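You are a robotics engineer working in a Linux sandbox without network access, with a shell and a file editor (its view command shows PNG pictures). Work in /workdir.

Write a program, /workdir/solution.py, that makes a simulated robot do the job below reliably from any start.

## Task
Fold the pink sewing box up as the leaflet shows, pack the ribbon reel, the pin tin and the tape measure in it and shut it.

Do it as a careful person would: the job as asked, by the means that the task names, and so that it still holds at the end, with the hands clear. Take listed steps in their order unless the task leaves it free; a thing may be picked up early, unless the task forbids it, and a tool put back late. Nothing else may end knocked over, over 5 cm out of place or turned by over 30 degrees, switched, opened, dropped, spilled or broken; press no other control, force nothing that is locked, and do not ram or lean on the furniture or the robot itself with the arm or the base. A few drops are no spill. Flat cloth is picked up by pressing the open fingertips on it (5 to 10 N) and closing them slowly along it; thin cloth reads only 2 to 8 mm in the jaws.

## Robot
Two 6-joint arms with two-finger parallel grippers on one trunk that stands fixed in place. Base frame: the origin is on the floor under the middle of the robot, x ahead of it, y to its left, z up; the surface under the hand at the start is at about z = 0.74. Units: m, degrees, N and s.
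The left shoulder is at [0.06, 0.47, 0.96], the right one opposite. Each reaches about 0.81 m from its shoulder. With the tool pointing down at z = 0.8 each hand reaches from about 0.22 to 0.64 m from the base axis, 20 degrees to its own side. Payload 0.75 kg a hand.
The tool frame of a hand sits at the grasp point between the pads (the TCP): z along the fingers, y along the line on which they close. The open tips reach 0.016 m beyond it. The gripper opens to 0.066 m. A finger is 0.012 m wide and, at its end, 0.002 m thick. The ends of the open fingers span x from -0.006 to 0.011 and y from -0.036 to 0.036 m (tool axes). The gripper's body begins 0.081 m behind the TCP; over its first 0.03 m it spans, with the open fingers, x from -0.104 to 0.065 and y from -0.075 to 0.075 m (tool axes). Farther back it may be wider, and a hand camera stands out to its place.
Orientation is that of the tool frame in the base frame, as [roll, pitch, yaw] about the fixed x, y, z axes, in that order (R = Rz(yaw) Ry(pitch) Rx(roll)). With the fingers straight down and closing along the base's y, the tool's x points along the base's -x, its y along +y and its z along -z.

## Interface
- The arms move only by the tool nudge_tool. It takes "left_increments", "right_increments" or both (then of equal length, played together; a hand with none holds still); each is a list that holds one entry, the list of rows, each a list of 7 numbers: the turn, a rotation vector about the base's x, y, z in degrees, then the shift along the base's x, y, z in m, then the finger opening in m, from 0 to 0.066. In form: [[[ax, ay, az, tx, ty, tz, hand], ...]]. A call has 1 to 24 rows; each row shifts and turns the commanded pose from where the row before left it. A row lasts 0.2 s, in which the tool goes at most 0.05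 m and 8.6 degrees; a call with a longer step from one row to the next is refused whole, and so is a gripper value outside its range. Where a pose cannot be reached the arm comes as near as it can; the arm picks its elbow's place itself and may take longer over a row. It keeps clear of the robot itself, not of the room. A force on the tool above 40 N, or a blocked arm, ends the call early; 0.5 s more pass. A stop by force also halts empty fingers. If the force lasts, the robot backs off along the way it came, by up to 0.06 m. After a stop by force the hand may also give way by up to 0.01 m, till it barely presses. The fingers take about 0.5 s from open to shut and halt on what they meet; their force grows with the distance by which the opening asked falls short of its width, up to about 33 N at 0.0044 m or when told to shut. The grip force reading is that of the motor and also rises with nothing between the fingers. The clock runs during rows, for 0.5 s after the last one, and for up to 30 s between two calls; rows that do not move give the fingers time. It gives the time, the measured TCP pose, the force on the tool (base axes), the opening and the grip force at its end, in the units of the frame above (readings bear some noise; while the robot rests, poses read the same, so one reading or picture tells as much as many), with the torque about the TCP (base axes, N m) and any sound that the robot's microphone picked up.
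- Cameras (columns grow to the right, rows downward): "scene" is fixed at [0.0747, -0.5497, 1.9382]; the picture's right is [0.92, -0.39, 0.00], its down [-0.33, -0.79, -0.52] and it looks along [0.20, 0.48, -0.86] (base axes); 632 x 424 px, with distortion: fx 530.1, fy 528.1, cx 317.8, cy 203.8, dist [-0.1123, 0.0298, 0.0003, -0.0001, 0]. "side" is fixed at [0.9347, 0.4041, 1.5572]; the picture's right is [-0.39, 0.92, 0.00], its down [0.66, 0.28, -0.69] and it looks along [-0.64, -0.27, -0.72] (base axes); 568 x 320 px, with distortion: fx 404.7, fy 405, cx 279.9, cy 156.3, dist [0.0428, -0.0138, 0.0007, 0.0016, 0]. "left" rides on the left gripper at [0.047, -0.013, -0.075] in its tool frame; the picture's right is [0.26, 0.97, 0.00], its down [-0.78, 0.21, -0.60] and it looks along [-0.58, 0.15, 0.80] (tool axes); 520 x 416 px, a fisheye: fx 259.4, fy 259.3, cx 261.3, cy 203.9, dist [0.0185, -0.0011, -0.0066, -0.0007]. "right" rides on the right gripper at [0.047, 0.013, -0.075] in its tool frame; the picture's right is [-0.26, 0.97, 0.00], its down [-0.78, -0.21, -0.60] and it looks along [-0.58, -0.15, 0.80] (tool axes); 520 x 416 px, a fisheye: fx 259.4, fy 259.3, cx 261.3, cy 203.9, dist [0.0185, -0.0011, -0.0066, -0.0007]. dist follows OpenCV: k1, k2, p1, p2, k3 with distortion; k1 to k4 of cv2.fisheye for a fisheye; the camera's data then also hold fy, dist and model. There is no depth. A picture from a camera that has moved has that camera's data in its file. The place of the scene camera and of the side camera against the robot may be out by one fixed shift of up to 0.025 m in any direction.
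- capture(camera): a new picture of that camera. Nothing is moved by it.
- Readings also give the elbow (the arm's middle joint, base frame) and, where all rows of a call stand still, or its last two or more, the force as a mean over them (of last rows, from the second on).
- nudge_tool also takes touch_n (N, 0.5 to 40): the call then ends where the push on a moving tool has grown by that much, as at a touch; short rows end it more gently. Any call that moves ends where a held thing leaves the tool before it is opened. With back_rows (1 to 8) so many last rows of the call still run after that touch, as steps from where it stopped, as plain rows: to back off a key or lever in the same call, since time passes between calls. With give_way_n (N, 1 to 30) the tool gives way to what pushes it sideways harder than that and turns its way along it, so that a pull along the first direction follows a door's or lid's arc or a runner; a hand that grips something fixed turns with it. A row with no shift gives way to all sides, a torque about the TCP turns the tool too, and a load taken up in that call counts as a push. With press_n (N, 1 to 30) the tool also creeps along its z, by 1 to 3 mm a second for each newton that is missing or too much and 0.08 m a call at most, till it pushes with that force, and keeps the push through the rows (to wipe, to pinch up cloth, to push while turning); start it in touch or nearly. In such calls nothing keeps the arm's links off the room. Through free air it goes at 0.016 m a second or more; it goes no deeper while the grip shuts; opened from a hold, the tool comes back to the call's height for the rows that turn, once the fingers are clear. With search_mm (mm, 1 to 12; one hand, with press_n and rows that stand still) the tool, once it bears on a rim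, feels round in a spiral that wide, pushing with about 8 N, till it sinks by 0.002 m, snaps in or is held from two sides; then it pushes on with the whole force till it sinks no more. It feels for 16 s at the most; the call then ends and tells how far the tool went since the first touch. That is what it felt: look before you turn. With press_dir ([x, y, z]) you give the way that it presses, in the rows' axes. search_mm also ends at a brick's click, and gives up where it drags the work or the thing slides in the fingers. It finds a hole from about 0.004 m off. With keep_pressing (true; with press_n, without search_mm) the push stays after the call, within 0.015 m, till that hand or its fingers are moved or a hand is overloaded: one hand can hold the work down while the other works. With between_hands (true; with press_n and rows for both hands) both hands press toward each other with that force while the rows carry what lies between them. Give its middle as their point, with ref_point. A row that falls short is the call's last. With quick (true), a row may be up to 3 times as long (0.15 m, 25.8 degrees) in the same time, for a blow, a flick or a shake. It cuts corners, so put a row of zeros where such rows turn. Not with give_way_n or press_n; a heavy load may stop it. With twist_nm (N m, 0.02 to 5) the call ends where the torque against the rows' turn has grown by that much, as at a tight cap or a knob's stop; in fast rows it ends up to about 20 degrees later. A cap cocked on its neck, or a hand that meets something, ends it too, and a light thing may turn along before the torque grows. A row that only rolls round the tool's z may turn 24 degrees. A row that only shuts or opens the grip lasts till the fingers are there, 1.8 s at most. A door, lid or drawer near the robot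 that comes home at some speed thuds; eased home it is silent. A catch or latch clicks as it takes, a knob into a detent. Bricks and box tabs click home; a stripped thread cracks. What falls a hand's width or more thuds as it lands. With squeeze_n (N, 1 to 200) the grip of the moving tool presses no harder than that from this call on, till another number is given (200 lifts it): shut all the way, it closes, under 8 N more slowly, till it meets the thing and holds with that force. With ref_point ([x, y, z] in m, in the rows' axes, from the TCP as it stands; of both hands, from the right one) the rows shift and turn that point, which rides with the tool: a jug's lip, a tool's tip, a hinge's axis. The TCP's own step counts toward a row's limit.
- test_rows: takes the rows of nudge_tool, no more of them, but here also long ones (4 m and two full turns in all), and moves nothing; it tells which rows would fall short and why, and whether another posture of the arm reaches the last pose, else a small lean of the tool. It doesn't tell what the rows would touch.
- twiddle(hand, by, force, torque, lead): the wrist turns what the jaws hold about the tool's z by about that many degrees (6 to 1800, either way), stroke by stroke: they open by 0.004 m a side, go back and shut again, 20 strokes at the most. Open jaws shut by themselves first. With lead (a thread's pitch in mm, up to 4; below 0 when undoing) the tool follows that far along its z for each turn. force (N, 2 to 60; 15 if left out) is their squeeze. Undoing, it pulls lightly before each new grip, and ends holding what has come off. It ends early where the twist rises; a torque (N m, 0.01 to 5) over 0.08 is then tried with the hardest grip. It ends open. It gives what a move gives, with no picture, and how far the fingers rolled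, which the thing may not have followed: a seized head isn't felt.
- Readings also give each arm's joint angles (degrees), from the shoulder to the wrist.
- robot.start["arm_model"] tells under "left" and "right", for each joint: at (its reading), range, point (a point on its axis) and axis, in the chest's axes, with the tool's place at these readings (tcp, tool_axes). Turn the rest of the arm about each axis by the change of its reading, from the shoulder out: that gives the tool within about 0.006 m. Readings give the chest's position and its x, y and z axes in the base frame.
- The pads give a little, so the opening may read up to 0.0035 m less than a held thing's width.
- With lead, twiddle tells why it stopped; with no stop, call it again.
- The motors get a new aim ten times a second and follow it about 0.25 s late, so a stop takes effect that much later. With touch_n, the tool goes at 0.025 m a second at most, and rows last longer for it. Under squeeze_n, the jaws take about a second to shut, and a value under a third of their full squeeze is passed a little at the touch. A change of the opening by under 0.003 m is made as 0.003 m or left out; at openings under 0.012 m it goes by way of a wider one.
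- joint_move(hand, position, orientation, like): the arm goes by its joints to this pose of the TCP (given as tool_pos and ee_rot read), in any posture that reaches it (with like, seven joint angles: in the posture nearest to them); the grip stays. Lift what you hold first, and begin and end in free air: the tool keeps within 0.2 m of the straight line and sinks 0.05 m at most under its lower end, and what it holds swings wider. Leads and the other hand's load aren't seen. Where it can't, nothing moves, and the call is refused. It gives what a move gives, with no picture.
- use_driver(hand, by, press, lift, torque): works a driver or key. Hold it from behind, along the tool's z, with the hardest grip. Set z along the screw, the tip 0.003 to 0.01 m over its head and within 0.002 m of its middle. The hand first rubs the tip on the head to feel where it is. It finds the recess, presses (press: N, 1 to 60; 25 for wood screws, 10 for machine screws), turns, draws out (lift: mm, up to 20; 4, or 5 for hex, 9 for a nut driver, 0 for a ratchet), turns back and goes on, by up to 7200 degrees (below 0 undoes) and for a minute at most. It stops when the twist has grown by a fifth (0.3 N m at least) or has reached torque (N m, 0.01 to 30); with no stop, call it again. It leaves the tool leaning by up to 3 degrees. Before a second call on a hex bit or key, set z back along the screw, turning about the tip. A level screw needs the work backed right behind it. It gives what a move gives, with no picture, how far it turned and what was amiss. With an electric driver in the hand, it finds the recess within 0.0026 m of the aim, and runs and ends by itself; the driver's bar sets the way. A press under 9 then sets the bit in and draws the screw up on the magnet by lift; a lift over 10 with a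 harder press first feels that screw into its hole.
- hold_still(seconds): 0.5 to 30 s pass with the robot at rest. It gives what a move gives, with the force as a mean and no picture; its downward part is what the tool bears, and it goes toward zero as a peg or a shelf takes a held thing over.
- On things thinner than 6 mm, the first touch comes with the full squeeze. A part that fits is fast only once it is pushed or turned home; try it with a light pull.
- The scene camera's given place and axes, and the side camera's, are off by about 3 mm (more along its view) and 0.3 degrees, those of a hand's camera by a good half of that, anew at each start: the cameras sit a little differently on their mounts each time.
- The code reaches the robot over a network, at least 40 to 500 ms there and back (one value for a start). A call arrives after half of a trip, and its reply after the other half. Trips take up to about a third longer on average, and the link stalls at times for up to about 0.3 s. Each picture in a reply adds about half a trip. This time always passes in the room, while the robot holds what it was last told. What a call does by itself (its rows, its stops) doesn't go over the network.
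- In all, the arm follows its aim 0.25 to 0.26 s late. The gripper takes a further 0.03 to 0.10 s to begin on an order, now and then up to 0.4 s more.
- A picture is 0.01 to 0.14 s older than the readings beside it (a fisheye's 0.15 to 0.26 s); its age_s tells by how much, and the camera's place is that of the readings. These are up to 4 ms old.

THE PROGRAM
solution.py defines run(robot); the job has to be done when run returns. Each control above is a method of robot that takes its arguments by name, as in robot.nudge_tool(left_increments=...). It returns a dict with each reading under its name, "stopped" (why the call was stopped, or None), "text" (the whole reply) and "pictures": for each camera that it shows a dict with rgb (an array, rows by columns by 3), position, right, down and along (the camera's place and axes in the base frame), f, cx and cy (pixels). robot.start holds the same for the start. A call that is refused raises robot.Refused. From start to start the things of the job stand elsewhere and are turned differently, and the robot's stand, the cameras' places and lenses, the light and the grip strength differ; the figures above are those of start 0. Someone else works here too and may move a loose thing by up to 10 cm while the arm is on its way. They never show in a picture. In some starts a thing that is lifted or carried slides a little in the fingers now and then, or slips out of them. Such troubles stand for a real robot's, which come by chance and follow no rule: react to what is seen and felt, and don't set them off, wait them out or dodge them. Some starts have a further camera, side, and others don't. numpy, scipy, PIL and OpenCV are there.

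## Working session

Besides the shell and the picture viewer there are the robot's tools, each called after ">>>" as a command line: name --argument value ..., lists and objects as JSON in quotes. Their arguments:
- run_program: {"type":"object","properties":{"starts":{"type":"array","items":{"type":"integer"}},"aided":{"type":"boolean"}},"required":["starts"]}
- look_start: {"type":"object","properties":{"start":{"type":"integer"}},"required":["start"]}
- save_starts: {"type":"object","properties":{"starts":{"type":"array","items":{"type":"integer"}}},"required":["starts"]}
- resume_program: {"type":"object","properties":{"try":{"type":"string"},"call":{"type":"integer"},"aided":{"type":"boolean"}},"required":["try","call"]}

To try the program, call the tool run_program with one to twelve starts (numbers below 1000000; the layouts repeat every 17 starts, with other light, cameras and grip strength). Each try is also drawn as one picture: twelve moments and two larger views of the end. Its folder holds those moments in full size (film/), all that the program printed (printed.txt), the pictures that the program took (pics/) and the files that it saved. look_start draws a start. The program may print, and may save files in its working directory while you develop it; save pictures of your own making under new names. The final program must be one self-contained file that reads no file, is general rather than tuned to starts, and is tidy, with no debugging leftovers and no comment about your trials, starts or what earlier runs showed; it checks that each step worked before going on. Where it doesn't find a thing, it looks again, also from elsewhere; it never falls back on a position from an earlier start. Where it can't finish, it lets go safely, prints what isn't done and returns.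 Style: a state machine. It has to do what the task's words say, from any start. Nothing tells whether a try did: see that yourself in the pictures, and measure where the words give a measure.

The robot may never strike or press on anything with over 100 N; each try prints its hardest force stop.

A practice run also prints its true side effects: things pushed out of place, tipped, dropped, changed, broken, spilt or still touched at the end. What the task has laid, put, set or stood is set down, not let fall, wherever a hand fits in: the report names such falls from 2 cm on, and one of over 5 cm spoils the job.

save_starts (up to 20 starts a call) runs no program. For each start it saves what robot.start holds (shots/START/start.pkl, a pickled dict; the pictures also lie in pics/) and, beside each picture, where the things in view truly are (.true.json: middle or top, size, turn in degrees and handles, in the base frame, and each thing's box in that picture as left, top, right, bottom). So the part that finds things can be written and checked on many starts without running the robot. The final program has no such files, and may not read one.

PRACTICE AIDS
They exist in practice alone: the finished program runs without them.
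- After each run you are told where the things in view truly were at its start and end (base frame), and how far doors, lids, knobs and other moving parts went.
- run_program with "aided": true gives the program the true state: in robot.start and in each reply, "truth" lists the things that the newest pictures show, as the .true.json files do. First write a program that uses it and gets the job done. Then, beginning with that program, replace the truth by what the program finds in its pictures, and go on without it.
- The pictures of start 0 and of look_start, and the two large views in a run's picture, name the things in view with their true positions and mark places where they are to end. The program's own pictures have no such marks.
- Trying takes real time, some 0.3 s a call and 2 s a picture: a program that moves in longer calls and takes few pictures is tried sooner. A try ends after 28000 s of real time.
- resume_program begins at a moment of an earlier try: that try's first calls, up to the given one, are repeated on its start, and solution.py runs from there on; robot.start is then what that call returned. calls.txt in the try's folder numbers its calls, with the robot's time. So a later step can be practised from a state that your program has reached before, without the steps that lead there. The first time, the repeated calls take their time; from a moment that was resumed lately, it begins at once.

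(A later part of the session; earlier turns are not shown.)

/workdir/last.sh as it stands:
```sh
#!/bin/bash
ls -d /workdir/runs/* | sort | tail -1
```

```bash
cd /workdir && ls && cat dev/e12.py && cat dev/steps.py && cat dev/ctl.py
```

```text
dev
last.sh
mk.sh
pics
runs
sheet.py
shots
solution.py
start0
v
zoom.py
def trial(g,sg,v0,N,out,t0,tag):
    W,B=g.W,g.B; name='pink sewing box '+('right' if sg>0 else 'left')+' side'
    for t in range(t0,48):
        R=B@Ry(rad(sg*out))@B.T@g.O(t,90,-90*sg); y=33*np.sign((R[:,1]@B[:,0])*sg); x=6*(t>0)
        if np.linalg.norm(at(W(sg*153,v0,0),R,y,x)['p']-0.216*R[:,2]-shoulder('left'))<0.55: break
    dz=[0]; U=B[:,0]*sg; Z=np.array([0,0,1.]); P_('---',tag,N,out,t)
    def f(u,z,**k): return dict(at(W(sg*u,v0,z+dz[0]),R,y,x),**k)
    def arc(th,r,n,**k): a=rad(th); return f(91.5+r*np.cos(a)+1.5*np.sin(a),1.5+r*np.sin(a)-1.5*np.cos(a),F=-n*U,**k)
    def sh(t):
        p=tipuv(g,'left',y,x); a=rad(g.truth[name]['now']); d=np.array([sg*p[0]-91.5,p[2]-dz[0]-1.5]); P_(t,'th',g.truth[name]['now'],'r,n',round(d@[np.cos(a),np.sin(a)],1),round(d@[-np.sin(a),np.cos(a)],1),'v',p[1].round(1),np.round(B.T@g.last['left_wrist_force']),g.arm['left'].s.astype(int),g.truth['pink sewing box']['centre'][0])
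    g.go(left=[up(g,'left',0.88),f(151,110,g=0.066),f(151,14,step=0.025)],step=0.04,turn=8)
    g.move(left=[f(151,0,step=0.004)],still=2); dz[0]=tipuv(g,'left',y,x)[2]; P_('dz',dz)
    g.move(left=[f(151,0,F=-2*Z),f(141,0,step=0.003)],still=1); sh('edge')
    g.move(left=[f(141,0,F=-N*U-Z,n=4)],right=[dict(F=0.7*N*U-20*Z,n=4)],still=1); sh('push')
    for th in range(3,46,3):
        g.move(left=[arc(th,49.5,N)],still=1); sh(f'{th}')
        if g.truth[name]['now']<th-12: break
    g.snap('left',f'end{tag}')
    g.move(left=[f(135,60,F=[0,0,0],n=3),f(135,110)],right=[dict(F=-20*Z)],still=1); sh('off')
def run(robot):
    g=Rig(robot)
    try:
        trial(g,1,20,8,18,20,0); trial(g,-1,40,8,12,0,1)
    finally: g.save()
rad=np.radians
def lean(g,h,p,tmin=0,az=None,r=0.55):
    """fisheye-down attitude with the least lean (>= tmin) that keeps p in reach"""
    d=g.B.T@(shoulder(h)-p); az=np.degrees(np.arctan2(d[1],d[0])) if az is None else az
    for t in range(tmin,49):
        R=g.O(t,az,az-180)
        if np.linalg.norm(p-0.216*R[:,2]-shoulder(h))<r: break
    return R
def up(g,h,z=0.90):
    p,R=g.arm[h].goal(); return dict(p=np.array([p[0],p[1],max(z,p[2])]),F=np.zeros(3))
def tipuv(g,h,y=0,x=0): p,R=g.arm[h].pose(); return g.B.T@(p+R@np.array([x,y,0])/1000-g.c)*1000
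def check(g,t=''):
    c,B=box_pose(g.truth['pink sewing box']); P_('   est',t,(g.c[:2]*1000).round(1),round(np.degrees(np.arctan2(g.B[1,0],g.B[0,0])),1)); g.angles()
def calibrate(g):
    cal=g.cal=Calib(g); sc,x,y,yaw=locate_blank([g.r.start['pictures']['scene']]); cal.moved(x,y,yaw)
    for h in g.arm: cal.look(h,'start')
    g.mark('cal')
    for (lp,lt,la,lr),(rp,rt,ra,rr) in [(((0.36,0.30,0.98),5,120,-70),((0.36,-0.10,0.96),20,-120,60)),(((0.36,0.24,0.90),35,110,-70),((0.36,-0.06,0.88),35,-115,10)),(((0.36,0.18,0.92),25,150,20),((0.36,-0.16,0.90),35,-100,110)),(((0.38,0.28,0.92),20,90,80),((0.33,-0.20,1.0),10,-130,40))]:
        def pose(p,t,az,roll): return dict(p=np.array(p)+[np.clip(g.c[0],0.38,0.44)-0.40,0,0],R=g.B.T@g.O(t,az,roll))
        g.move(left=[pose(lp,lt,la,lr)],right=[pose(rp,rt,ra,rr)],step=0.04,turn=8,still=2)
        for h in g.arm: cal.look(h,'cal')
    for h in g.arm: P_(h,np.degrees(cal.x[h][:6]).round(2),(cal.x[h][6:9]*1000).round(1),np.degrees(cal.x[h][9:]).round(2))
    P_('res',cal.res[27:].std().round(2)) if not g.mock else 0
    check(g)
def survey(g,keep=None):
    g.move(left=[up(g,'left'),dict(p=np.array([g.c[0]-0.02,g.c[1]+0.17,0.95]),R=g.B.T@g.O(10,110,-80),g=0.066)],step=0.04,turn=8,still=2)
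    g.cal.look('left','survey',keep); check(g)
def drag(g,goal,N=10):
    for it in range(3):
        cur=g.cal.boxes[-1].copy(); d=np.array(goal)-cur
        if np.hypot(*d[:2])<0.008 and abs(d[2])<rad(2.5): return
        def world(b,t): return np.array([*(cur[:2]+t*d[:2]),TABLE])+Rz(cur[2]+t*d[2])@np.array([*b,0])/1000
        cands=[b for b in ((0,0),(0,-60),(30,200),(30,290)) if min(world(b,t)[0] for t in (0,1))>0.27]
        b=max(cands,key=lambda b:np.linalg.norm(world(b,1)-world(b,0))-0.004*np.any(b))
        p0,p1=world(b,0),world(b,1); far=max((p0,p1),key=lambda p:np.linalg.norm(p-shoulder('left'))); R=lean(g,'left',far,0,r=0.53); Z=np.array([0,0,0.001]); e=unit(p1-p0)
        g.mark(f'drag {b}')
        g.go(left=[up(g,'left'),dict(p=p0+80*Z,R=R,g=0.066),dict(p=p0+16*Z)],step=0.04,turn=8)
        g.move(left=[dict(p=p0+3*Z,step=0.005),dict(F=[0,0,-N],n=2)],still=1); q0,R0=g.arm['left'].pose()
        g.move(left=[dict(p=world(b,t)+3*Z,R=Rz(t*d[2])@R,F=0.5*N*e-[0,0,N],step=0.01) for t in (0.25,0.5,0.75,1)],turn=2,still=1); g.show('dragged',['left'])
        g.move(left=[dict(F=[0,0,-N/2]),dict(p=p1+30*Z,F=[0,0,0])]); 
        g.cal.moved(*goal); survey(g)
def hold(g,u,v,N=20,tmin=30):
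    p=g.W(u,v,3); R=lean(g,'right',p,tmin,r=0.56); Z=np.array([0,0,0.001]); p=p-R@[0.006,0,0]
    g.go(right=[up(g,'right'),dict(p=p+80*Z,R=R,g=0.05),dict(p=p+14*Z)],step=0.04,turn=8); g.move(right=[dict(p=p,step=0.005),dict(F=[0,0,-N],n=2)],still=1); g.show('hold',['right'])
def side(g,sg,v0=20,N=8,out=18,secs=8):
    W,B=g.W,g.B; g.mark(f'side{sg}')
    for t in range(20 if sg>0 else 0,48):
        R=B@Ry(rad(sg*out))@B.T@g.O(t,90,-90*sg); y=33*np.sign((R[:,1]@B[:,0])*sg); x=6*(t>0)
        if np.linalg.norm(at(W(sg*153,v0,0),R,y,x)['p']-0.216*R[:,2]-shoulder('left'))<0.55: break
    dz=[0]; U=B[:,0]*sg; Z=np.array([0,0,1.])
    def f(u,z,**k): return dict(at(W(sg*u,v0,z+dz[0]),R,y,x),**k)
    def sh(t): P_(t,'finger',tipuv(g,'left',y,x).round(1),'F',np.round(B.T@g.last['left_wrist_force'],1),'hold',tipuv(g,'right').round(1)); g.angles()
    def arc(th,r,n,**k): a=rad(th); return f(91.5+r*np.cos(a)+1.5*np.sin(a),1.5+r*np.sin(a)-1.5*np.cos(a),F=-n*U,**k)
    g.go(left=[up(g,'left'),f(151,110,g=0.066),f(151,14,step=0.025)],step=0.04,turn=8)
    g.move(left=[f(151,-3,step=0.004)],still=2); dz[0]=tipuv(g,'left',y,x)[2]; sh('down')
    g.move(left=[f(151,0,F=-2*Z),f(141,0,step=0.003),f(141,0,F=-N*U-Z,n=4)],right=[dict(n=4),dict(F=0.7*N*U-20*Z,n=4)],still=1); sh('push')
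    g.move(left=[arc(th,49.5,N,step=0.003) for th in (10,25)],still=1); sh('25')
    g.move(left=[arc(th,49.5,n,step=0.004) for th,n in ((35,N),(45,5))],right=[dict(F=4*U-20*Z)],still=1); sh('45'); g.snap('left','45')
    g.move(left=[arc(th,r,n,step=0.006) for th,r,n in ((60,42,4),(75,38,4),(90,36,5),(110,36,5),(125,36,4))],still=1); sh('125')
    g.move(left=[arc(th,36,3,step=0.006)|dict(F=-3*U-4*Z) for th in (135,142)],still=1); sh('142'); g.r.hold_still(seconds=secs); sh('held'); g.snap('left','held')
    g.move(left=[arc(th,38,0,step=0.012) for th in (125,100,75,60)]+[f(118,70),f(118,120)],right=[dict(F=-20*Z)],still=1); sh('off')
def ear(g,sg,sv,top=135,secs=7,r=42):
    W,B=g.W,g.B; g.mark(f'ear{sg}{sv}')
    R=lean(g,'left',W(sg*115,sv*135,25),15 if sv<0 else 0,r=0.545)
    def f(th,r=r,z=28,**k): a=rad(th); return dict(p=W(sg*(95-r*np.sin(a)+9*np.cos(a)),sv*(93.2+r*np.cos(a)+9*np.sin(a)),z),R=R,**k)
    g.go(left=[up(g,'left',0.86),f(-20,z=110,g=0),f(-20)],step=0.04,turn=8)
    g.move(left=[f(th,step=0.012) for th in np.linspace(0,top,10)],still=1); P_('finger',tipuv(g,'left').round(1)); g.angles(); g.r.hold_still(seconds=secs); g.angles('held')
    g.move(left=[f(th,step=0.02) for th in np.linspace(top,55,5)]+[f(55,z=110)],still=1); g.angles('off'); g.snap('left',f'ear{sg}{sv}')
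def friction(h,q):
    """half-width of each joint's dead band and its sag under gravity (rad)"""
    P,R,A,O=chain(h,q); S,E,W=O[0],O[2],O[3]; parts=[((S+E)/2,0.8,1),((E+W)/2,1.2,2),(W+0.08*R[:,2],1.0,5)]
    G=np.array([sum(m*np.cross(c-O[j],[0,0,-9.81])@A[j] for c,m,k in parts if k>=j) for j in range(6)])
    return np.radians([0.12,0.45+0.078*abs(G[1]),0.42,0.16,0.24,0.18]),np.radians([0,-0.148,-0.08,-0.3,-0.25,0])*G
STIFF=np.array([94.,265.,227.,60.,60.,40.])
TIP=np.array([0,0,0.016])
_out=open('out.txt','w')
def P_(*a):
    print(*a,file=_out); _out.flush()
class Arm:
    def __init__(s,h,rep):
        s.h=h; s.off=np.zeros(6); s.q=qread(rep,h); s.cmd=fk(h,s.q); s.qc=s.q.copy(); s.s=np.zeros(6); s.bp=np.zeros(3); s.bR=np.eye(3)
        s.qt=s.q.copy(); s.F=np.zeros(3); s.grip=float(np.clip(rep[h+'_opening'],0,0.066))
    def pose(s,q=None):
        p,R=fk(s.h,(s.q if q is None else q)+s.off); return p+R@TIP,R
    def goal(s): return s.pose(s.qt)
    def resync(s): s.cmd=fk(s.h,s.q); s.qc=s.q.copy(); s.qt=s.q.copy(); s.s=np.zeros(6); s.bp=np.zeros(3); s.bR=np.eye(3); s.F=np.zeros(3)
    def solve(s,p,R,near=None):
        q=ik(s.h,p-R@TIP,R,(s.qt if near is None else near)+s.off)
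        if q is None: raise RuntimeError(f'{s.h} out of reach {p}')
        return q-s.off
    def plan(s,ways,step,turn):
        p,R=s.goal(); F=s.F; qt=s.qt; st=s.s.copy(); qm=s.q.copy() if not F.any() else s.qt.copy(); cp,cR=s.cmd; g=s.grip; out=[]
        for w in ways:
            p2=w.get('p',p); R2=w.get('R',R); F2=np.asarray(w.get('F',F),float); g0=g; g=w.get('g',g); a=logm(R2@R.T)
            n=max(1,w.get('n',1),int(np.ceil(max(np.linalg.norm(p2-p)/w.get('step',step),np.degrees(np.linalg.norm(a))/turn)-1e-6)))
            for k in range(1,n+1):
                t=k/n; qt=s.solve(p+t*(p2-p),rv(t*a)@R,qt); Fk=F+t*(F2-F)
                d=qt-qm; dead=np.radians(0.04); mv=np.abs(d)>dead; st=np.where(mv,np.sign(d),st); qm=np.where(mv,qt,qm)
                play,sag=friction(s.h,qt); qc=qt+play*st+sag+jac(s.h,qt)[:3].T@Fk/STIFF; np_,nR=fk(s.h,qc); np_=np_+s.bp; nR=nR@s.bR
                dp=np_-cp; da=np.degrees(logm(nR@cR.T)); m=int(np.ceil(max(np.linalg.norm(dp)/0.049,np.linalg.norm(da)/8.5,1e-9)))
                for i in range(m): out.append(([float(x) for x in (*(da/m),*(dp/m),g0+(g-g0)*t)],qt,st,Fk,qc,(np_,nR)))
                cp,cR=np_,nR
            p,R,F=p2,R2,F2
        return out
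class Rig:
    def __init__(s,robot):
        s.r=robot; s.last=robot.start; s.log=[]; s.truth={}; s.note(robot.start)
        s.arm={h:Arm(h,s.last) for h in ('left','right')}
    def note(s,rep):
        for t in rep.get('truth',[]) or []: s.truth[t['name']]=t
    def move(s,left=None,right=None,step=0.025,turn=6,still=0,**kw):
        pl={h:s.arm[h].plan(w,step,turn) for h,w in (('left',left),('right',right)) if w}
        n=max(len(r) for r in pl.values())+still
        for r in pl.values(): r+=[([0.]*6+[r[-1][0][6]],*r[-1][1:])]*(n-len(r))
        for i in range(0,n,24):
            rep=s.r.nudge_tool(**{h+'_increments':[[x[0] for x in r[i:i+24]]] for h,r in pl.items()},**kw)
            s.last=rep; s.note(rep)
            for h,r in pl.items():
                a=s.arm[h]; row,a.qt,a.s,a.F,a.qc,a.cmd=r[i:i+24][-1]; a.grip=row[6]
            for h,a in s.arm.items(): a.q=qread(rep,h)
            tail=rep['text'].split('chest axes')[1].split('\n',1)[1:]
            tail=[t for t in (tail[0].split('\n') if tail else []) if not t.startswith('stops so far')]
            if tail: P_('   TEXT',tail)
            if rep['stopped']:
                for h in pl: s.arm[h].resync()
                break
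        return rep
    def learn(s,h):
        a=s.arm[h]; play,sag=friction(h,a.q); p,R=fk(h,a.q+play*a.s+sag); a.bp=a.cmd[0]-p; a.bR=R.T@a.cmd[1]
    def go(s,left=None,right=None,**kw):
        s.move(left,right,still=1,**kw); hs=[h for h,w in (('left',left),('right',right)) if w]
        for it in range(2):
            bad=[]
            for h in hs:
                s.learn(h); a=s.arm[h]
                if np.linalg.norm(a.pose()[0]-a.goal()[0])>0.0012: bad.append(h)
            if not bad: break
            s.move(**{h:[{}] for h in bad},still=1)
    def show(s,tag,hands=('left','right')):
        for h in hands:
            a=s.arm[h]; p,R=a.pose(); c,C=a.goal(); B=s.B
            P_(f"{tag} t={s.last['time_s']} {h[0]} p",np.round(B.T@(p-s.c)*1000,1),'err',np.round(B.T@(p-c)*1000,1),np.round(np.degrees(logm(R@C.T)),1),'F',np.round(B.T@s.last[h+'_wrist_force'],1),'q',np.degrees(a.q).round().astype(int),'o',s.last[h+'_opening'])
    def snap(s,cam,tag=''):
        rep=s.r.capture(camera=cam); s.note(rep)
        s.log.append(dict(tag=tag,cam=cam,pic=rep['pictures'][cam],last={k:v for k,v in s.last.items() if k not in('pictures','arm_model')},truth=rep.get('truth'),off={h:a.off for h,a in s.arm.items()}))
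        return rep
    def save(s): pickle.dump(s.log,open('log.pkl','wb'))
    def angles(s,tag=''):
        b=s.truth['pink sewing box']
        P_('  ',tag,{''.join(w[0] for w in n[16:].split())+('d' if n.endswith('lid') else ''):round(t['now'],1) for n,t in s.truth.items() if 'now' in t and abs(t['now'])>0.5},b['centre'],b['yaw'],b['tilt'])
    def boxframe(s): s.c,s.B=box_pose(s.truth['pink sewing box'])
    def W(s,u,v,z): return s.c+s.B@np.array([u,v,z])/1000
    def O(s,tilt,az,roll):
        """fingers lean `tilt` from straight down with the wrist toward azimuth az; roll 0: closing along v, fisheye on the -u side"""
        az=np.radians(az)
        return s.B@rv(np.radians(tilt)*np.array([-np.sin(az),np.cos(az),0]))@Rz(np.radians(roll))@np.diag([-1.,1,-1])
OFF9={'left':np.radians([-0.07,-0.34,0.16,0.93,-0.6,1.8]),'right':np.radians([0.27,-0.58,0.86,-1.54,-0.9,2.34])}

def at(p,R,y=0,x=0): return dict(p=p-R@np.array([x,y,0])/1000,R=R)
```

>>> resume_program --try "019_start15" --call 33 --aided true

```text
start 15: the program ran to its end; ended at 91 s after 27 calls; force stops 0; side effects: sewing box is still touched; picture: runs/021_start15/film.png
truly, at the start (base frame, m): pink sewing box middle [0.404, 0.082, 0.741], turned -2.0 degrees; ribbon reel middle [0.492, -0.251, 0.753], turned -86.0 degrees; pink sewing box inside top [0.404, 0.084, 0.743], turned -2.0 degrees; pin tin middle [0.409, -0.272, 0.753], turned -72.0 degrees; tape measure middle [0.328, -0.295, 0.753], turned -66.0 degrees; pink sewing box left side middle [0.287, 0.086, 0.741], turned to 0.0 degrees (shut 90.0, open 0.0); notions tray middle [0.409, -0.272, 0.744], turned -76.0 degrees; pink sewing box left front ear middle [0.283, -0.037, 0.741], turned to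 -0.0 degrees (shut 90.0, open 0.0); pink sewing box front wall middle [0.399, -0.039, 0.741], turned to -0.0 degrees (shut 90.0, open 0.0); pink sewing box wall top middle [0.399, -0.067, 0.741], turned to -0.0 degrees (shut 90.0, open 0.0); pink sewing box left back ear middle [0.292, 0.206, 0.741], turned to 0.0 degrees (shut 90.0, open 0.0); pink sewing box inner wall middle [0.398, -0.095, 0.741], turned to 0.0 degrees (shut 90.0, open 0.0); pink sewing box back wall middle [0.408, 0.203, 0.741], turned to -0.0 degrees (shut 90.0, open 0.0); pink sewing box right side middle [0.52, 0.078, 0.741], turned to 0.0 degrees (shut 90.0, open 0.0); pink sewing box right front ear middle [0.515, -0.044, 0.741], turned to -0.0 degrees (shut 90.0, open 0.0); black test lead middle [0.717, -0.45, 0.758]
truly, at the end (base frame, m): pink sewing box middle [0.397, 0.142, 0.741], turned 0.0 degrees; ribbon reel middle [0.492, -0.251, 0.753], turned -86.0 degrees; pink sewing box inside top [0.397, 0.144, 0.743], turned 0.0 degrees; pin tin middle [0.409, -0.272, 0.753], turned -72.0 degrees; tape measure middle [0.328, -0.295, 0.753], turned -66.0 degrees; pink sewing box front wall middle [0.397, 0.021, 0.742], turned to 0.0 degrees (shut 90.0, open 0.0); pink sewing box wall top middle [0.397, -0.007, 0.742], turned to -0.0 degrees (shut 90.0, open 0.0); pink sewing box inner wall middle [0.397, -0.035, 0.742], turned to -0.0 degrees (shut 90.0, open 0.0); pink sewing box left front ear middle [0.281, 0.02, 0.742], turned to 0.0 degrees (shut 90.0, open 0.0); pink sewing box left side middle [0.281, 0.142, 0.742], turned to 0.0 degrees (shut 90.0, open 0.0); pink sewing box right front ear middle [0.513, 0.019, 0.742], turned to 0.0 degrees (shut 90.0, open 0.0); pink sewing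 box left back ear middle [0.282, 0.263, 0.742], turned to 0.0 degrees (shut 90.0, open 0.0); pink sewing box right side middle [0.513, 0.141, 0.742], turned to 0.0 degrees (shut 90.0, open 0.0); pink sewing box back wall middle [0.398, 0.263, 0.742], turned to 0.0 degrees (shut 90.0, open 0.0); pink sewing box right back ear middle [0.514, 0.262, 0.742], turned to 0.0 degrees (shut 90.0, open 0.0); pink sewing box left lid wing middle [0.292, 0.383, 0.742], turned to 0.0 degrees (shut 90.0, open 0.0)
truly, parts that move: pink sewing box left side turns from 90 (shut) to 0 (open) degrees: 0 at the start, 0 to 11.2 on the way, 0 at the end; pink sewing box left front ear turns from 90 (shut) to 0 (open) degrees: -0 at the start, -0 to -0 on the way, 0 at the end; pink sewing box front wall turns from 90 (shut) to 0 (open) degrees: -0 at the start, -0 to -0 on the way, 0 at the end; pink sewing box wall top turns from 90 (shut) to 0 (open) degrees: -0 at the start, -0 to -0 on the way, -0 at the end; pink sewing box left back ear turns from 90 (shut) to 0 (open) degrees: 0 at the start, 0 to 0 on the way, 0 at the end; pink sewing box inner wall turns from 90 (shut) to 0 (open) degrees: 0 at the start, 0 to 0 on the way, -0 at the end; pink sewing box back wall turns from 90 (shut) to 0 (open) degrees: -0 at the start, -0 to -0 on the way, 0 at the end; pink sewing box right side turns from 90 (shut) to 0 (open) degrees: 0 at the start, 0 to 13.7 on the way, 0 at the end
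```

```bash
cd /workdir && cat $(./last.sh)/out.txt; cat dev/kinlib.py dev/devrig.py dev/lib0.py mk.sh
```

```text
--- 0 8 18 37
dz [np.float64(6.813892652354769)]
edge th 0.0 r,n 51.6 -1.2 v 21.9 [19. -5. -6.] [ 1 -1  1  1 -1 -1] 0.397
push th 1.1 r,n 50.0 -1.2 v 22.5 [24. -1. -7.] [ 1 -1  1  1 -1 -1] 0.396
3 th 5.1 r,n 48.8 -1.3 v 23.8 [21.  0. -7.] [ 1 -1  1 -1  1  1] 0.395
6 th 6.6 r,n 48.7 -1.5 v 24.2 [23. -1. -8.] [ 1 -1  1 -1  1  1] 0.395
9 th 8.8 r,n 48.4 -1.3 v 24.3 [26. -3. -8.] [ 1 -1  1 -1  1  1] 0.395
12 th 11.6 r,n 48.1 -1.2 v 24.4 [28. -1. -7.] [ 1 -1  1 -1  1  1] 0.395
15 th 13.7 r,n 48.0 -1.3 v 24.7 [26. -2. -9.] [ 1 -1  1 -1  1  1] 0.394
18 th 0.0 r,n 31.3 12.3 v 11.5 [14. -5. -6.] [ 1 -1  1 -1  1  1] 0.394
off th 0.0 r,n 40.0 108.5 v 18.4 [-2. -0. -6.] [ 1 -1 -1 -1  1  1] 0.395
--- 1 8 12 0
dz [np.float64(2.4110520860948226)]
edge th 0.0 r,n 54.5 -1.6 v 38.0 [-12.   8.  12.] [-1  1 -1  1  1 -1] 0.395
push th 0.0 r,n 49.5 -1.2 v 39.1 [-18.   6.   8.] [-1  1 -1  1  1 -1] 0.395
3 th 0.8 r,n 47.8 -1.4 v 40.4 [-9. -3. -8.] [-1 -1 -1  1  1 -1] 0.396
6 th 2.2 r,n 47.4 -1.5 v 40.5 [-10.  -1. -10.] [-1 -1 -1  1  1 -1] 0.396
9 th 5.2 r,n 47.5 -1.4 v 40.4 [ -9.  -1. -10.] [-1 -1 -1  1  1 -1] 0.396
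12 th 8.3 r,n 47.3 -1.5 v 40.6 [ -9.  -0. -11.] [-1 -1 -1  1  1 -1] 0.397
15 th 11.2 r,n 46.6 -1.2 v 41.2 [-11.   0. -10.] [-1 -1 -1  1  1 -1] 0.397
18 th 0.0 r,n 36.0 16.6 v 39.0 [-1.  2. -7.] [-1 -1 -1  1  1 -1] 0.397
off th 0.0 r,n 42.3 108.2 v 39.6 [-0.  1. -6.] [-1 -1 -1  1  1 -1] 0.397
SIDE={'left':-1.0,'right':1.0}
def Rz(a): c,s=np.cos(a),np.sin(a); return np.array([[c,-s,0],[s,c,0],[0,0,1.]])
def Ry(a): c,s=np.cos(a),np.sin(a); return np.array([[c,0,s],[0,1.,0],[-s,0,c]])
def Rx(a): c,s=np.cos(a),np.sin(a); return np.array([[1.,0,0],[0,c,-s],[0,s,c]])
def shoulder(h): return np.array([0.06,-0.47*SIDE[h],0.96])
def chain(h,q):
    s=SIDE[h]; S=shoulder(h)
    R1=Rz(s*q[0]); R2=R1@Ry(q[1]); E=S+R2@[0.0596,0,0.3]; R3=R2@Ry(q[2]); W=E+R3@[0,0,0.3]
    R4=R3@Rz(s*q[3]); R5=R4@Ry(q[4]); R=R5@Rz(s*q[5]); P=W+R[:,2]*0.1998
    A=np.array([[0,0,s],R1[:,1],R1[:,1],s*R3[:,2],R4[:,1],s*R[:,2]]); O=np.array([S,S,E,W,W,W])
    return P,R,A,O
def fk(h,q): return chain(h,q)[:2]
def jac(h,q):
    P,R,A,O=chain(h,q); return np.vstack([np.cross(A,P-O).T,A.T])
def ik(h,P,R,near=None):
    s=SIDE[h]; W=P-R[:,2]*0.1998-shoulder(h); q0=np.arctan2(W[1],W[0]); r=np.hypot(W[0],W[1]); d=np.linalg.norm(W)
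    a=np.hypot(0.0596,0.3); b=0.3; off=np.arctan2(0.0596,0.3)
    c=(d*d-a*a-b*b)/(2*a*b)
    if c>1: return None
    e=np.arccos(max(c,-1)); q1=np.arctan2(r,W[2])-np.arctan2(b*np.sin(e),a+b*np.cos(e))-off; q2=e+off
    M=(Rz(q0)@Ry(q1+q2)).T@R
    out=[]
    for f in (1,-1):
        q4=f*np.arccos(np.clip(M[2,2],-1,1)); q3=np.arctan2(f*M[1,2],f*M[0,2]); q5=np.arctan2(f*M[2,1],-f*M[2,0])
        out.append(np.array([s*q0,q1,q2,s*q3,q4,s*q5]))
    if near is None: return out[0]
    return min(out,key=lambda q:np.abs(q-near).sum())
def qread(rep,h):
    q=np.radians(np.delete(rep[h+'_joint angles'],2)); r=ik(h,np.array(rep[h+'_tool_pos']),rpy(rep[h+'_ee_rot']),q)
    return q if r is None or np.abs(r-q).max()>0.01 else r
import base64,copy
class Counted:
    def __init__(s,r,n): s.r=r; s.n=n; s.start=r.start; s.Refused=r.Refused
    def __getattr__(s,k):
        f=getattr(s.r,k)
        def call(*a,**kw): s.n+=1; return f(*a,**kw)
        return call
_Rig=Rig
class Rig(_Rig):
    def __init__(s,robot):
        s.states={}; s.mock=getattr(robot,'mock',None) is True; s.cal=None; st=pickle.loads(base64.b64decode(RESUME)) if RESUME else None
        if st and 'left_tool_pos' not in robot.start: robot.start.update(st['last'])
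        super().__init__(Counted(robot,st['n'] if st else 0))
        if st:
            for h in s.arm: s.arm[h].__dict__.update(st['arm'][h])
            s.c,s.B=st['c'],st['B']; s.cal=Calib(s); s.cal.__dict__.update(st['cal']); s.truth={**st['truth'],**s.truth}
    def keep(s): s.states[s.r.n]=copy.deepcopy(dict(n=s.r.n,cal={k:v for k,v in s.cal.__dict__.items() if k not in('g','PN')} if s.cal else None,arm={h:a.__dict__ for h,a in s.arm.items()},c=getattr(s,'c',None),B=getattr(s,'B',None),truth=s.truth,last={k:v for k,v in s.last.items() if k not in('pictures','arm_model','truth')}))
    def move(s,*a,**k): r=super().move(*a,**k); s.keep(); return r
    def mark(s,t):
        s.keep(); P_('== call',s.r.n,t)
        if s.mock: s.r.r.tag=t; s.r.r.OFF.update({h:a.off for h,a in s.arm.items()})
    def save(s): super().save(); pickle.dump(s.states,open('states.pkl','wb'))
import numpy as np, cv2, pickle, time
from scipy.spatial.transform import Rotation as Rot
np.set_printoptions(precision=4, suppress=True, linewidth=200)
def unit(v):
    v=np.asarray(v,float); return v/np.linalg.norm(v)
def rv(v): return Rot.from_rotvec(v).as_matrix()
def logm(R): return Rot.from_matrix(R).as_rotvec()
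def rpy(a): return Rot.from_euler('xyz',a,degrees=True).as_matrix()
def frame(z,y):
    z=unit(z); y=unit(np.asarray(y,float)-z*np.dot(y,z)); return np.stack([np.cross(y,z),y,z],1)
class Rig:
    def __init__(s,robot):
        s.r=robot; s.last=robot.start; s.log=[]
        s.cmd={h:s.read(h) for h in ('left','right')}
        s.grip={h:min(0.066,max(0,s.last[h+'_opening'])) for h in ('left','right')}
        s.truth={}
        s.note(robot.start)
    def note(s,rep):
        for t in rep.get('truth',[]) or []:
            if isinstance(t,dict): s.truth[t['name']]=t
    def read(s,h): return np.array(s.last[h+'_tool_pos']),rpy(s.last[h+'_ee_rot'])
    def rows(s,h,poses,step,turn):
        p,R=s.cmd[h]; out=[]; g=s.grip[h]
        for w in poses:
            p2=p if w[0] is None else np.asarray(w[0],float); R2=R if w[1] is None else w[1]
            if len(w)>2: g=w[2]
            d=p2-p; a=np.degrees(logm(R2@R.T))
            n=max(1,int(np.ceil(max(np.linalg.norm(d)/step,np.linalg.norm(a)/turn)-1e-6)))
            out+=[[*(a/n),*(d/n),g]]*n; p,R=p2,R2
        return [[float(x) for x in r] for r in out]
    def move(s,left=None,right=None,step=0.03,turn=7,still=0,**kw):
        rows={h:s.rows(h,w,step,turn) for h,w in (('left',left),('right',right)) if w}
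        n=max(len(r) for r in rows.values())+still
        for h,r in rows.items(): r+=[[0]*6+[r[-1][6]]]*(n-len(r))
        for i in range(0,n,24):
            rep=s.r.nudge_tool(**{h+'_increments':[r[i:i+24]] for h,r in rows.items()},**kw)
            s.last=rep; s.note(rep)
            for h,r in rows.items():
                p,R=s.cmd[h]
                for q in r[i:i+24]: p=p+q[3:6]; R=rv(np.radians(q[:3]))@R
                s.cmd[h]=(p,R); s.grip[h]=q[6]
            if rep['stopped']:
                print('  STOPPED',rep['stopped']); break
        return rep
    def show(s,tag,hands=('left','right')):
        for h in hands:
            p,R=s.read(h); c,C=s.cmd[h]
            print(f"{tag} t={s.last['time_s']} {h[0]} p",p,'err',np.round((p-c)*1000,1),np.round(np.degrees(logm(R@C.T)),1),'F',s.last[h+'_wrist_force'],'q',s.last[h+'_joint angles'],'o',s.last[h+'_opening'])
    def snap(s,cam,tag=''):
        rep=s.r.capture(camera=cam); s.note(rep)
        s.log.append(dict(tag=tag,cam=cam,pic=rep['pictures'][cam],last={k:v for k,v in s.last.items() if k not in('pictures','arm_model')},truth=rep.get('truth'),cmd=dict(s.cmd)))
        return rep
    def save(s): pickle.dump(s.log,open('log.pkl','wb'))
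    def angles(s,tag=''):
        print(tag,{n[16:]:t['now'] for n,t in s.truth.items() if 'now' in t}, s.truth['pink sewing box']['centre'], s.truth['pink sewing box']['yaw'],s.truth['pink sewing box']['tilt'])
#!/bin/bash
# mk.sh eN.py [run call]
cd /workdir/dev
python3 - "$2" "$3" > /tmp/res.py <<'PY'
import sys,pickle,base64,glob
if sys.argv[1]:
    st=pickle.load(open(sorted(glob.glob('/workdir/runs/'+sys.argv[1]+'*'))[-1]+'/states.pkl','rb'))[int(sys.argv[2])]
    print('RESUME=',repr(base64.b64encode(pickle.dumps(st)).decode()))
else: print('RESUME=None')
PY
cat lib0.py kinlib.py vis0.py ctl.py cal.py /tmp/res.py devrig.py steps.py $1 > ../solution.py
cd ..; python3 dev/mock.py ${L:-9} 2>&1 | tail -${T:-6}
```

```bash
cd /workdir && ls dev runs && for r in 011 012 013 018; do echo "#### $r"; d=$(ls -d runs/${r}*|head -1); head -c 2500 $d/out.txt 2>/dev/null; done
```

```text
dev:
an10.py
an11.py
an12.py
an2.py
an3.py
an4.py
an5.py
an6.py
an7.py
an8.py
an9.py
avg.npz
cal.py
ctl.py
devrig.py
e1.py
e10.py
e11.py
e12.py
e2.py
e3.py
e4.py
e5.py
e6.py
e7.py
e8.py
e9.py
flap.py
kin.py
kinlib.py
lib0.py
mock.py
poses.pkl
steps.py
util.py
vis0.py

runs:
002_start9
003_start15
003_start26
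003_start9
004_start9
005_start9
006_start18
006_start33
006_start9
007_start33
007_start9
008_start9
009_start9
010_start9
011_start9
012_start9
013_start9
014_start9
015_start9
016_start9
017_start9
018_start15
019_start15
020_start15
021_start15
#### 011
hold t=7.7 l p [-30.    0.5   4.8] err [ 0.   0.5 -0.2] [ 0.1 -0.1 -0.1] F [ 1.8 -2.5 20.3] q [ 44  39 112  95  33  42] o 0.066
edge finger [144.9 -26.8   6. ] F [16.5 10.3 -6.9] hold [-30.    0.4   4.8]
    {} [0.355, 0.049, 0.741] -3.0 0
push4.0 finger [142.2 -25.5   6.1] F [18.5  8.5 -7.8] hold [-30.    0.5   4.8]
    {} [0.355, 0.049, 0.741] -3.0 0
push8 finger [141.9 -25.5   6.6] F [21.8  6.6 -7.4] hold [-30.    0.4   4.8]
    {'rs': 0.6} [0.355, 0.049, 0.741] -3.0 0
th10 finger [140.8 -25.8  16.3] F [21.4  6.7 -8.4] hold [-30.    0.3   4.8]
    {'rs': 11.9} [0.355, 0.049, 0.741] -3.0 0
th20 finger [139.  -25.8  22.7] F [24.9 10.9 -8.9] hold [-30.    0.3   4.9]
    {'rs': 19.8} [0.355, 0.049, 0.741] -3.0 0
th30 finger [134.8 -26.1  32. ] F [24.7  9.3 -7.2] hold [-30.    0.3   4.8]
    {'rs': 31.8} [0.355, 0.049, 0.741] -3.0 0
free finger [147.4 -27.3   6.6] F [-13.1 -10.5   5.9] hold [-29.9   0.5   4.8]
    {'rs': 10.5} [0.355, 0.049, 0.741] -3.0 0
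th3 finger [139.  -25.4  11.4] F [17.9 13.4 -8. ] hold [-29.9   0.5   4.8]
    {'rs': 15.0} [0.355, 0.049, 0.741] -3.0 0
th15 finger [136.9 -25.7  16.9] F [17.7 13.2 -9.8] hold [-29.9   0.5   4.8]
    {'rs': 21.8} [0.355, 0.049, 0.741] -3.0 0
th30 finger [131.9 -26.4  26.3] F [20.5 14.3 -8.8] hold [-30.2   0.3   4.8]
    {'rs': 33.8} [0.354, 0.049, 0.741] -3.0 0
th50 finger [123.8 -26.7  35.7] F [19.2 12.2 -7.8] hold [-30.2   0.3   4.8]
    {'rs': 48.8} [0.354, 0.049, 0.741] -3.0 0
th70 finger [113.8 -26.7  43.1] F [17.1 12.1 -6.8] hold [-30.2   0.3   4.8]
    {'rs': 63.2} [0.354, 0.049, 0.741] -3.0 0
th90 finger [103.8 -26.8  46.9] F [16.4 12.1 -7.6] hold [-30.2   0.3   4.8]
    {'rs': 76.3} [0.354, 0.049, 0.741] -3.0 0
   released {'rs': 40.4} [0.354, 0.049, 0.741] -3.0 0
th110 finger [ 96.1 -29.5  49.1] F [16.5 10.8 -3.9] hold [-30.2   0.3   4.8]
    {'rs': 87.0} [0.354, 0.049, 0.741] -3.0 0
   released {'rs': 42.3} [0.354, 0.049, 0.741] -3.0 0
th130 finger [ 87.1 -29.4  42.4] F [14.9  9.9 -5. ] hold [-30.2   0.3   4.8]
    {'rs': 100.5} [0.354, 0.049, 0.741] -3.0 0
   released {'rs': 49.8} [0.354, 0.049, 0.741] -3.0 0
th150 finger [ 81.1 -29.6  33.7] F [17.  12.2 -5.9] hold [-30.3   0.3   4.8]
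    {'rs': 115.3} [0.354, 0.049, 0.741] -3.0 0
   released {'rs': 57.3} [0.354, 0.049, 0.741] -3.0 0
   later {'rs': 57.3} [0.354, 0.049, 0.741] -3.0 0
#### 012
hold t=7.7 l p [-45.    1.3   4.8] err [ 0.   1.3 -0.2] [ 0.1 -0.1 -0.2] F [ 0.8 -1.9 21.1] q [ 46  38 114  99  32  39] o 0.066
edge finger [145.9 -26.2   5.9] F [16.7 11.4 -7. ] hold [-44.9   1.2   4.6]
    {} [0.355, 0.049, 0.741] -3.0 0
push4.0 finger [142.  -25.2   6. ] F [13.   4.9 -6.5] hold [-45.    1.2   4.6]
    {} [0.355, 0.049, 0.741] -3.0 0
push8 finger [141.7 -25.    6.6] F [17.3  2.7 -5.6] hold [-45.1   1.2   4.7]
    {} [0.355, 0.049, 0.741] -3.0 0
th10 finger [140.5 -25.3  17.3] F [28.2 12.9 -9.2] hold [-45.1   1.2   4.7]
    {'rs': 13.1} [0.355, 0.049, 0.741] -3.0 0
th25 finger [136.7 -25.4  27.8] F [24.6 10.5 -7.4] hold [-45.1   1.2   4.7]
    {'rs': 26.4} [0.355, 0.049, 0.741] -3.0 0
free finger [148.8 -25.9   6.5] F [-12.4 -10.6   5.7] hold [-45.    1.3   4.6]
    {'rs': 7.4} [0.355, 0.049, 0.741] -3.0 0
120 finger [ 98.5 -29.7  46.8] F [14.3  7.7 -3.3] hold [-47.1   0.9   4.8]
    {'rs': 79.7} [0.352, 0.048, 0.741] -4.0 0
== call 18 side up
    {'rs': 38.6} [0.352, 0.048, 0.741] -4.0 0
th130 finger [ 71.  -22.5  41.1] F [9.9 7.2 0.2] hold [-47.    0.9   4.7]
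    {'rs': 122.2} [0.352, 0.048, 0.741] -4.0 0
   released {'rs': 57.3} [0.352, 0.048, 0.741] -4.0 0
th150 finger [ 68.  -24.8  28.7] F [10.3  8.3  9.1] hold [-46.9   0.9   4.7]
    {'rs': 137.8, 'rfe': -5.9, 'rbe': -5.9} [0.352, 0.048, 0.741] -4.0 0
   released {'rs': 73.2, 'rfe': -0.7, 'rbe': -0.7} [0.352, 0.048, 0.741] -4.0 0
th165 finger [ 69.  -23.9  27.6] F [ 8.7  4.7 12.5] hold [-46.9   0.9   4.7]
    {'rs': 138.9, 'rfe': -8.5, 'rbe': -8.5} [0.352, 0.048, 0.741] -4.0 0
   released {'rs': 77.9, 'rfe': -0.9, 'rbe': -0.9} [0.352, 0.048, 0.741] -4.0 0
th180 finger [ 71.4 -23.3  24.9] F [ 7.8  4.1 14.5] hold [-46.9   0.9   4.7]
    {'rs': 139.7, 'rfe': -10.5, 'rbe': -10.4} [0.352, 0.048, 0.741] -4.0 0
   released {'rs': 80.5, 'rfe': -1.2, 'rbe': -1.2} [0.352, 0.048, 0.741] -4.0 0
th190 finger [ 75.  -22.8  21.7] F [-0.4 -4.9 16.9] hold [-46.9   0.9   4.7]
    {'rs': 139.8, 'rfe': -10.9, 'rbe': -10.9} [0.352, 0.048, 0.741] -4.0 0
   released {'rs': 81.8, 'rfe': -1.2, 'rbe': -1.2} [0.352, 0.048, 0.741] -4.0 0
== call 36 over
   later {'rs': 81.8, 'rfe': -1.2, 'rbe': -1.2} [0.352, 0.048, 0.741] -4.0 0
#### 013
down 2.1 [-19.4   5.6  44.9   0. ] o 0.0645 gf 0.0 F [-3.9  1.2 16.8]
    {} [0.355, 0.049, 0.741] -3.0 0
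edge [-25.5   5.9  40.3  -0.1] o 0.066 gf 0.0 F [12.2 -3.7 -4.4]
    {} [0.354, 0.049, 0.742] -3.0 0
== call 5 edge
land [-24.2   2.5  38.7  -0.1] o 0.0629 gf 0.0 F [12.1 -4.2  3.3]
    {} [0.353, 0.049, 0.742] -2.0 0
th2 [-24.1   2.5  38.4   0.4] o 0.0626 gf 7.8 F [ 7.5 -2.2  6.5]
    {'rlw': 0.9} [0.353, 0.049, 0.742] -2.0 0
th5 [-22.1   2.8  37.7   2.8] o 0.0598 gf 8.1 F [ 8.7 -3.   6.9]
    {'rlw': 3.9} [0.353, 0.048, 0.742] -2.0 0
th12 [-20.    2.5  35.9   7.7] o 0.0561 gf 6.4 F [ 8.  -3.3  6.3]
    {'rlw': 10.3} [0.352, 0.048, 0.742] -2.0 0
th25 [-18.    2.7  29.7  16.3] o 0.0496 gf 0.8 F [ 3.1 -2.8  9.7]
    {} [0.352, 0.048, 0.742] -2.0 0
th40 [-11.6   3.   25.5  25.1] o 0.0431 gf 0.1 F [ 2.2 -0.8  6. ]
    {} [0.357, 0.049, 0.742] -2.0 0
== call 14 lifted
released [-12.6   2.7  43.6   6.7] o 0.0564 gf 0.0 F [-5.5  2.  16.2]
    {} [0.356, 0.048, 0.742] -2.0 0
== call 16 rel
so38 [-10.1   2.5  36.    4.4] o 0.0462 gf 0.0 F [-8.8  3.  17.4]
    {} [0.358, 0.049, 0.742] -2.0 0
so34 [-9.7  2.7 33.1  4.6] o 0.0428 gf 0.0 F [11.2 -4.9  3.6]
    {} [0.358, 0.049, 0.742] -2.0 0
so30 [-10.1   2.6  29.2   4.5] o 0.0394 gf 0.0 F [12.9 -4.4  3.3]
    {} [0.358, 0.049, 0.742] -2.0 0
so26 [-10.1   2.6  24.5   4.7] o 0.0347 gf 0.1 F [12.5 -4.6  3.8]
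    {} [0.358, 0.049, 0.742] -2.0 0
so20 [-9.6  2.7 19.8  4.9] o 0.0295 gf 0.0 F [12.6 -5.4  4.3]
    {} [0.358, 0.049, 0.742] -2.0 0
so12 [-10.3   2.7  11.6   4.9] o 0.022 gf 0.1 F [11.8 -3.5  3.9]
    {} [0.358, 0.049, 0.742] -2.0 0
so4 [-5.1  2.3  0.8  2.4] o 0.0059 gf 2.0 F [-5.3  3.  21.4]
    {} [0.361, 0.05, 0.742] -3.0 0
#### 018
== call 0 cal
```

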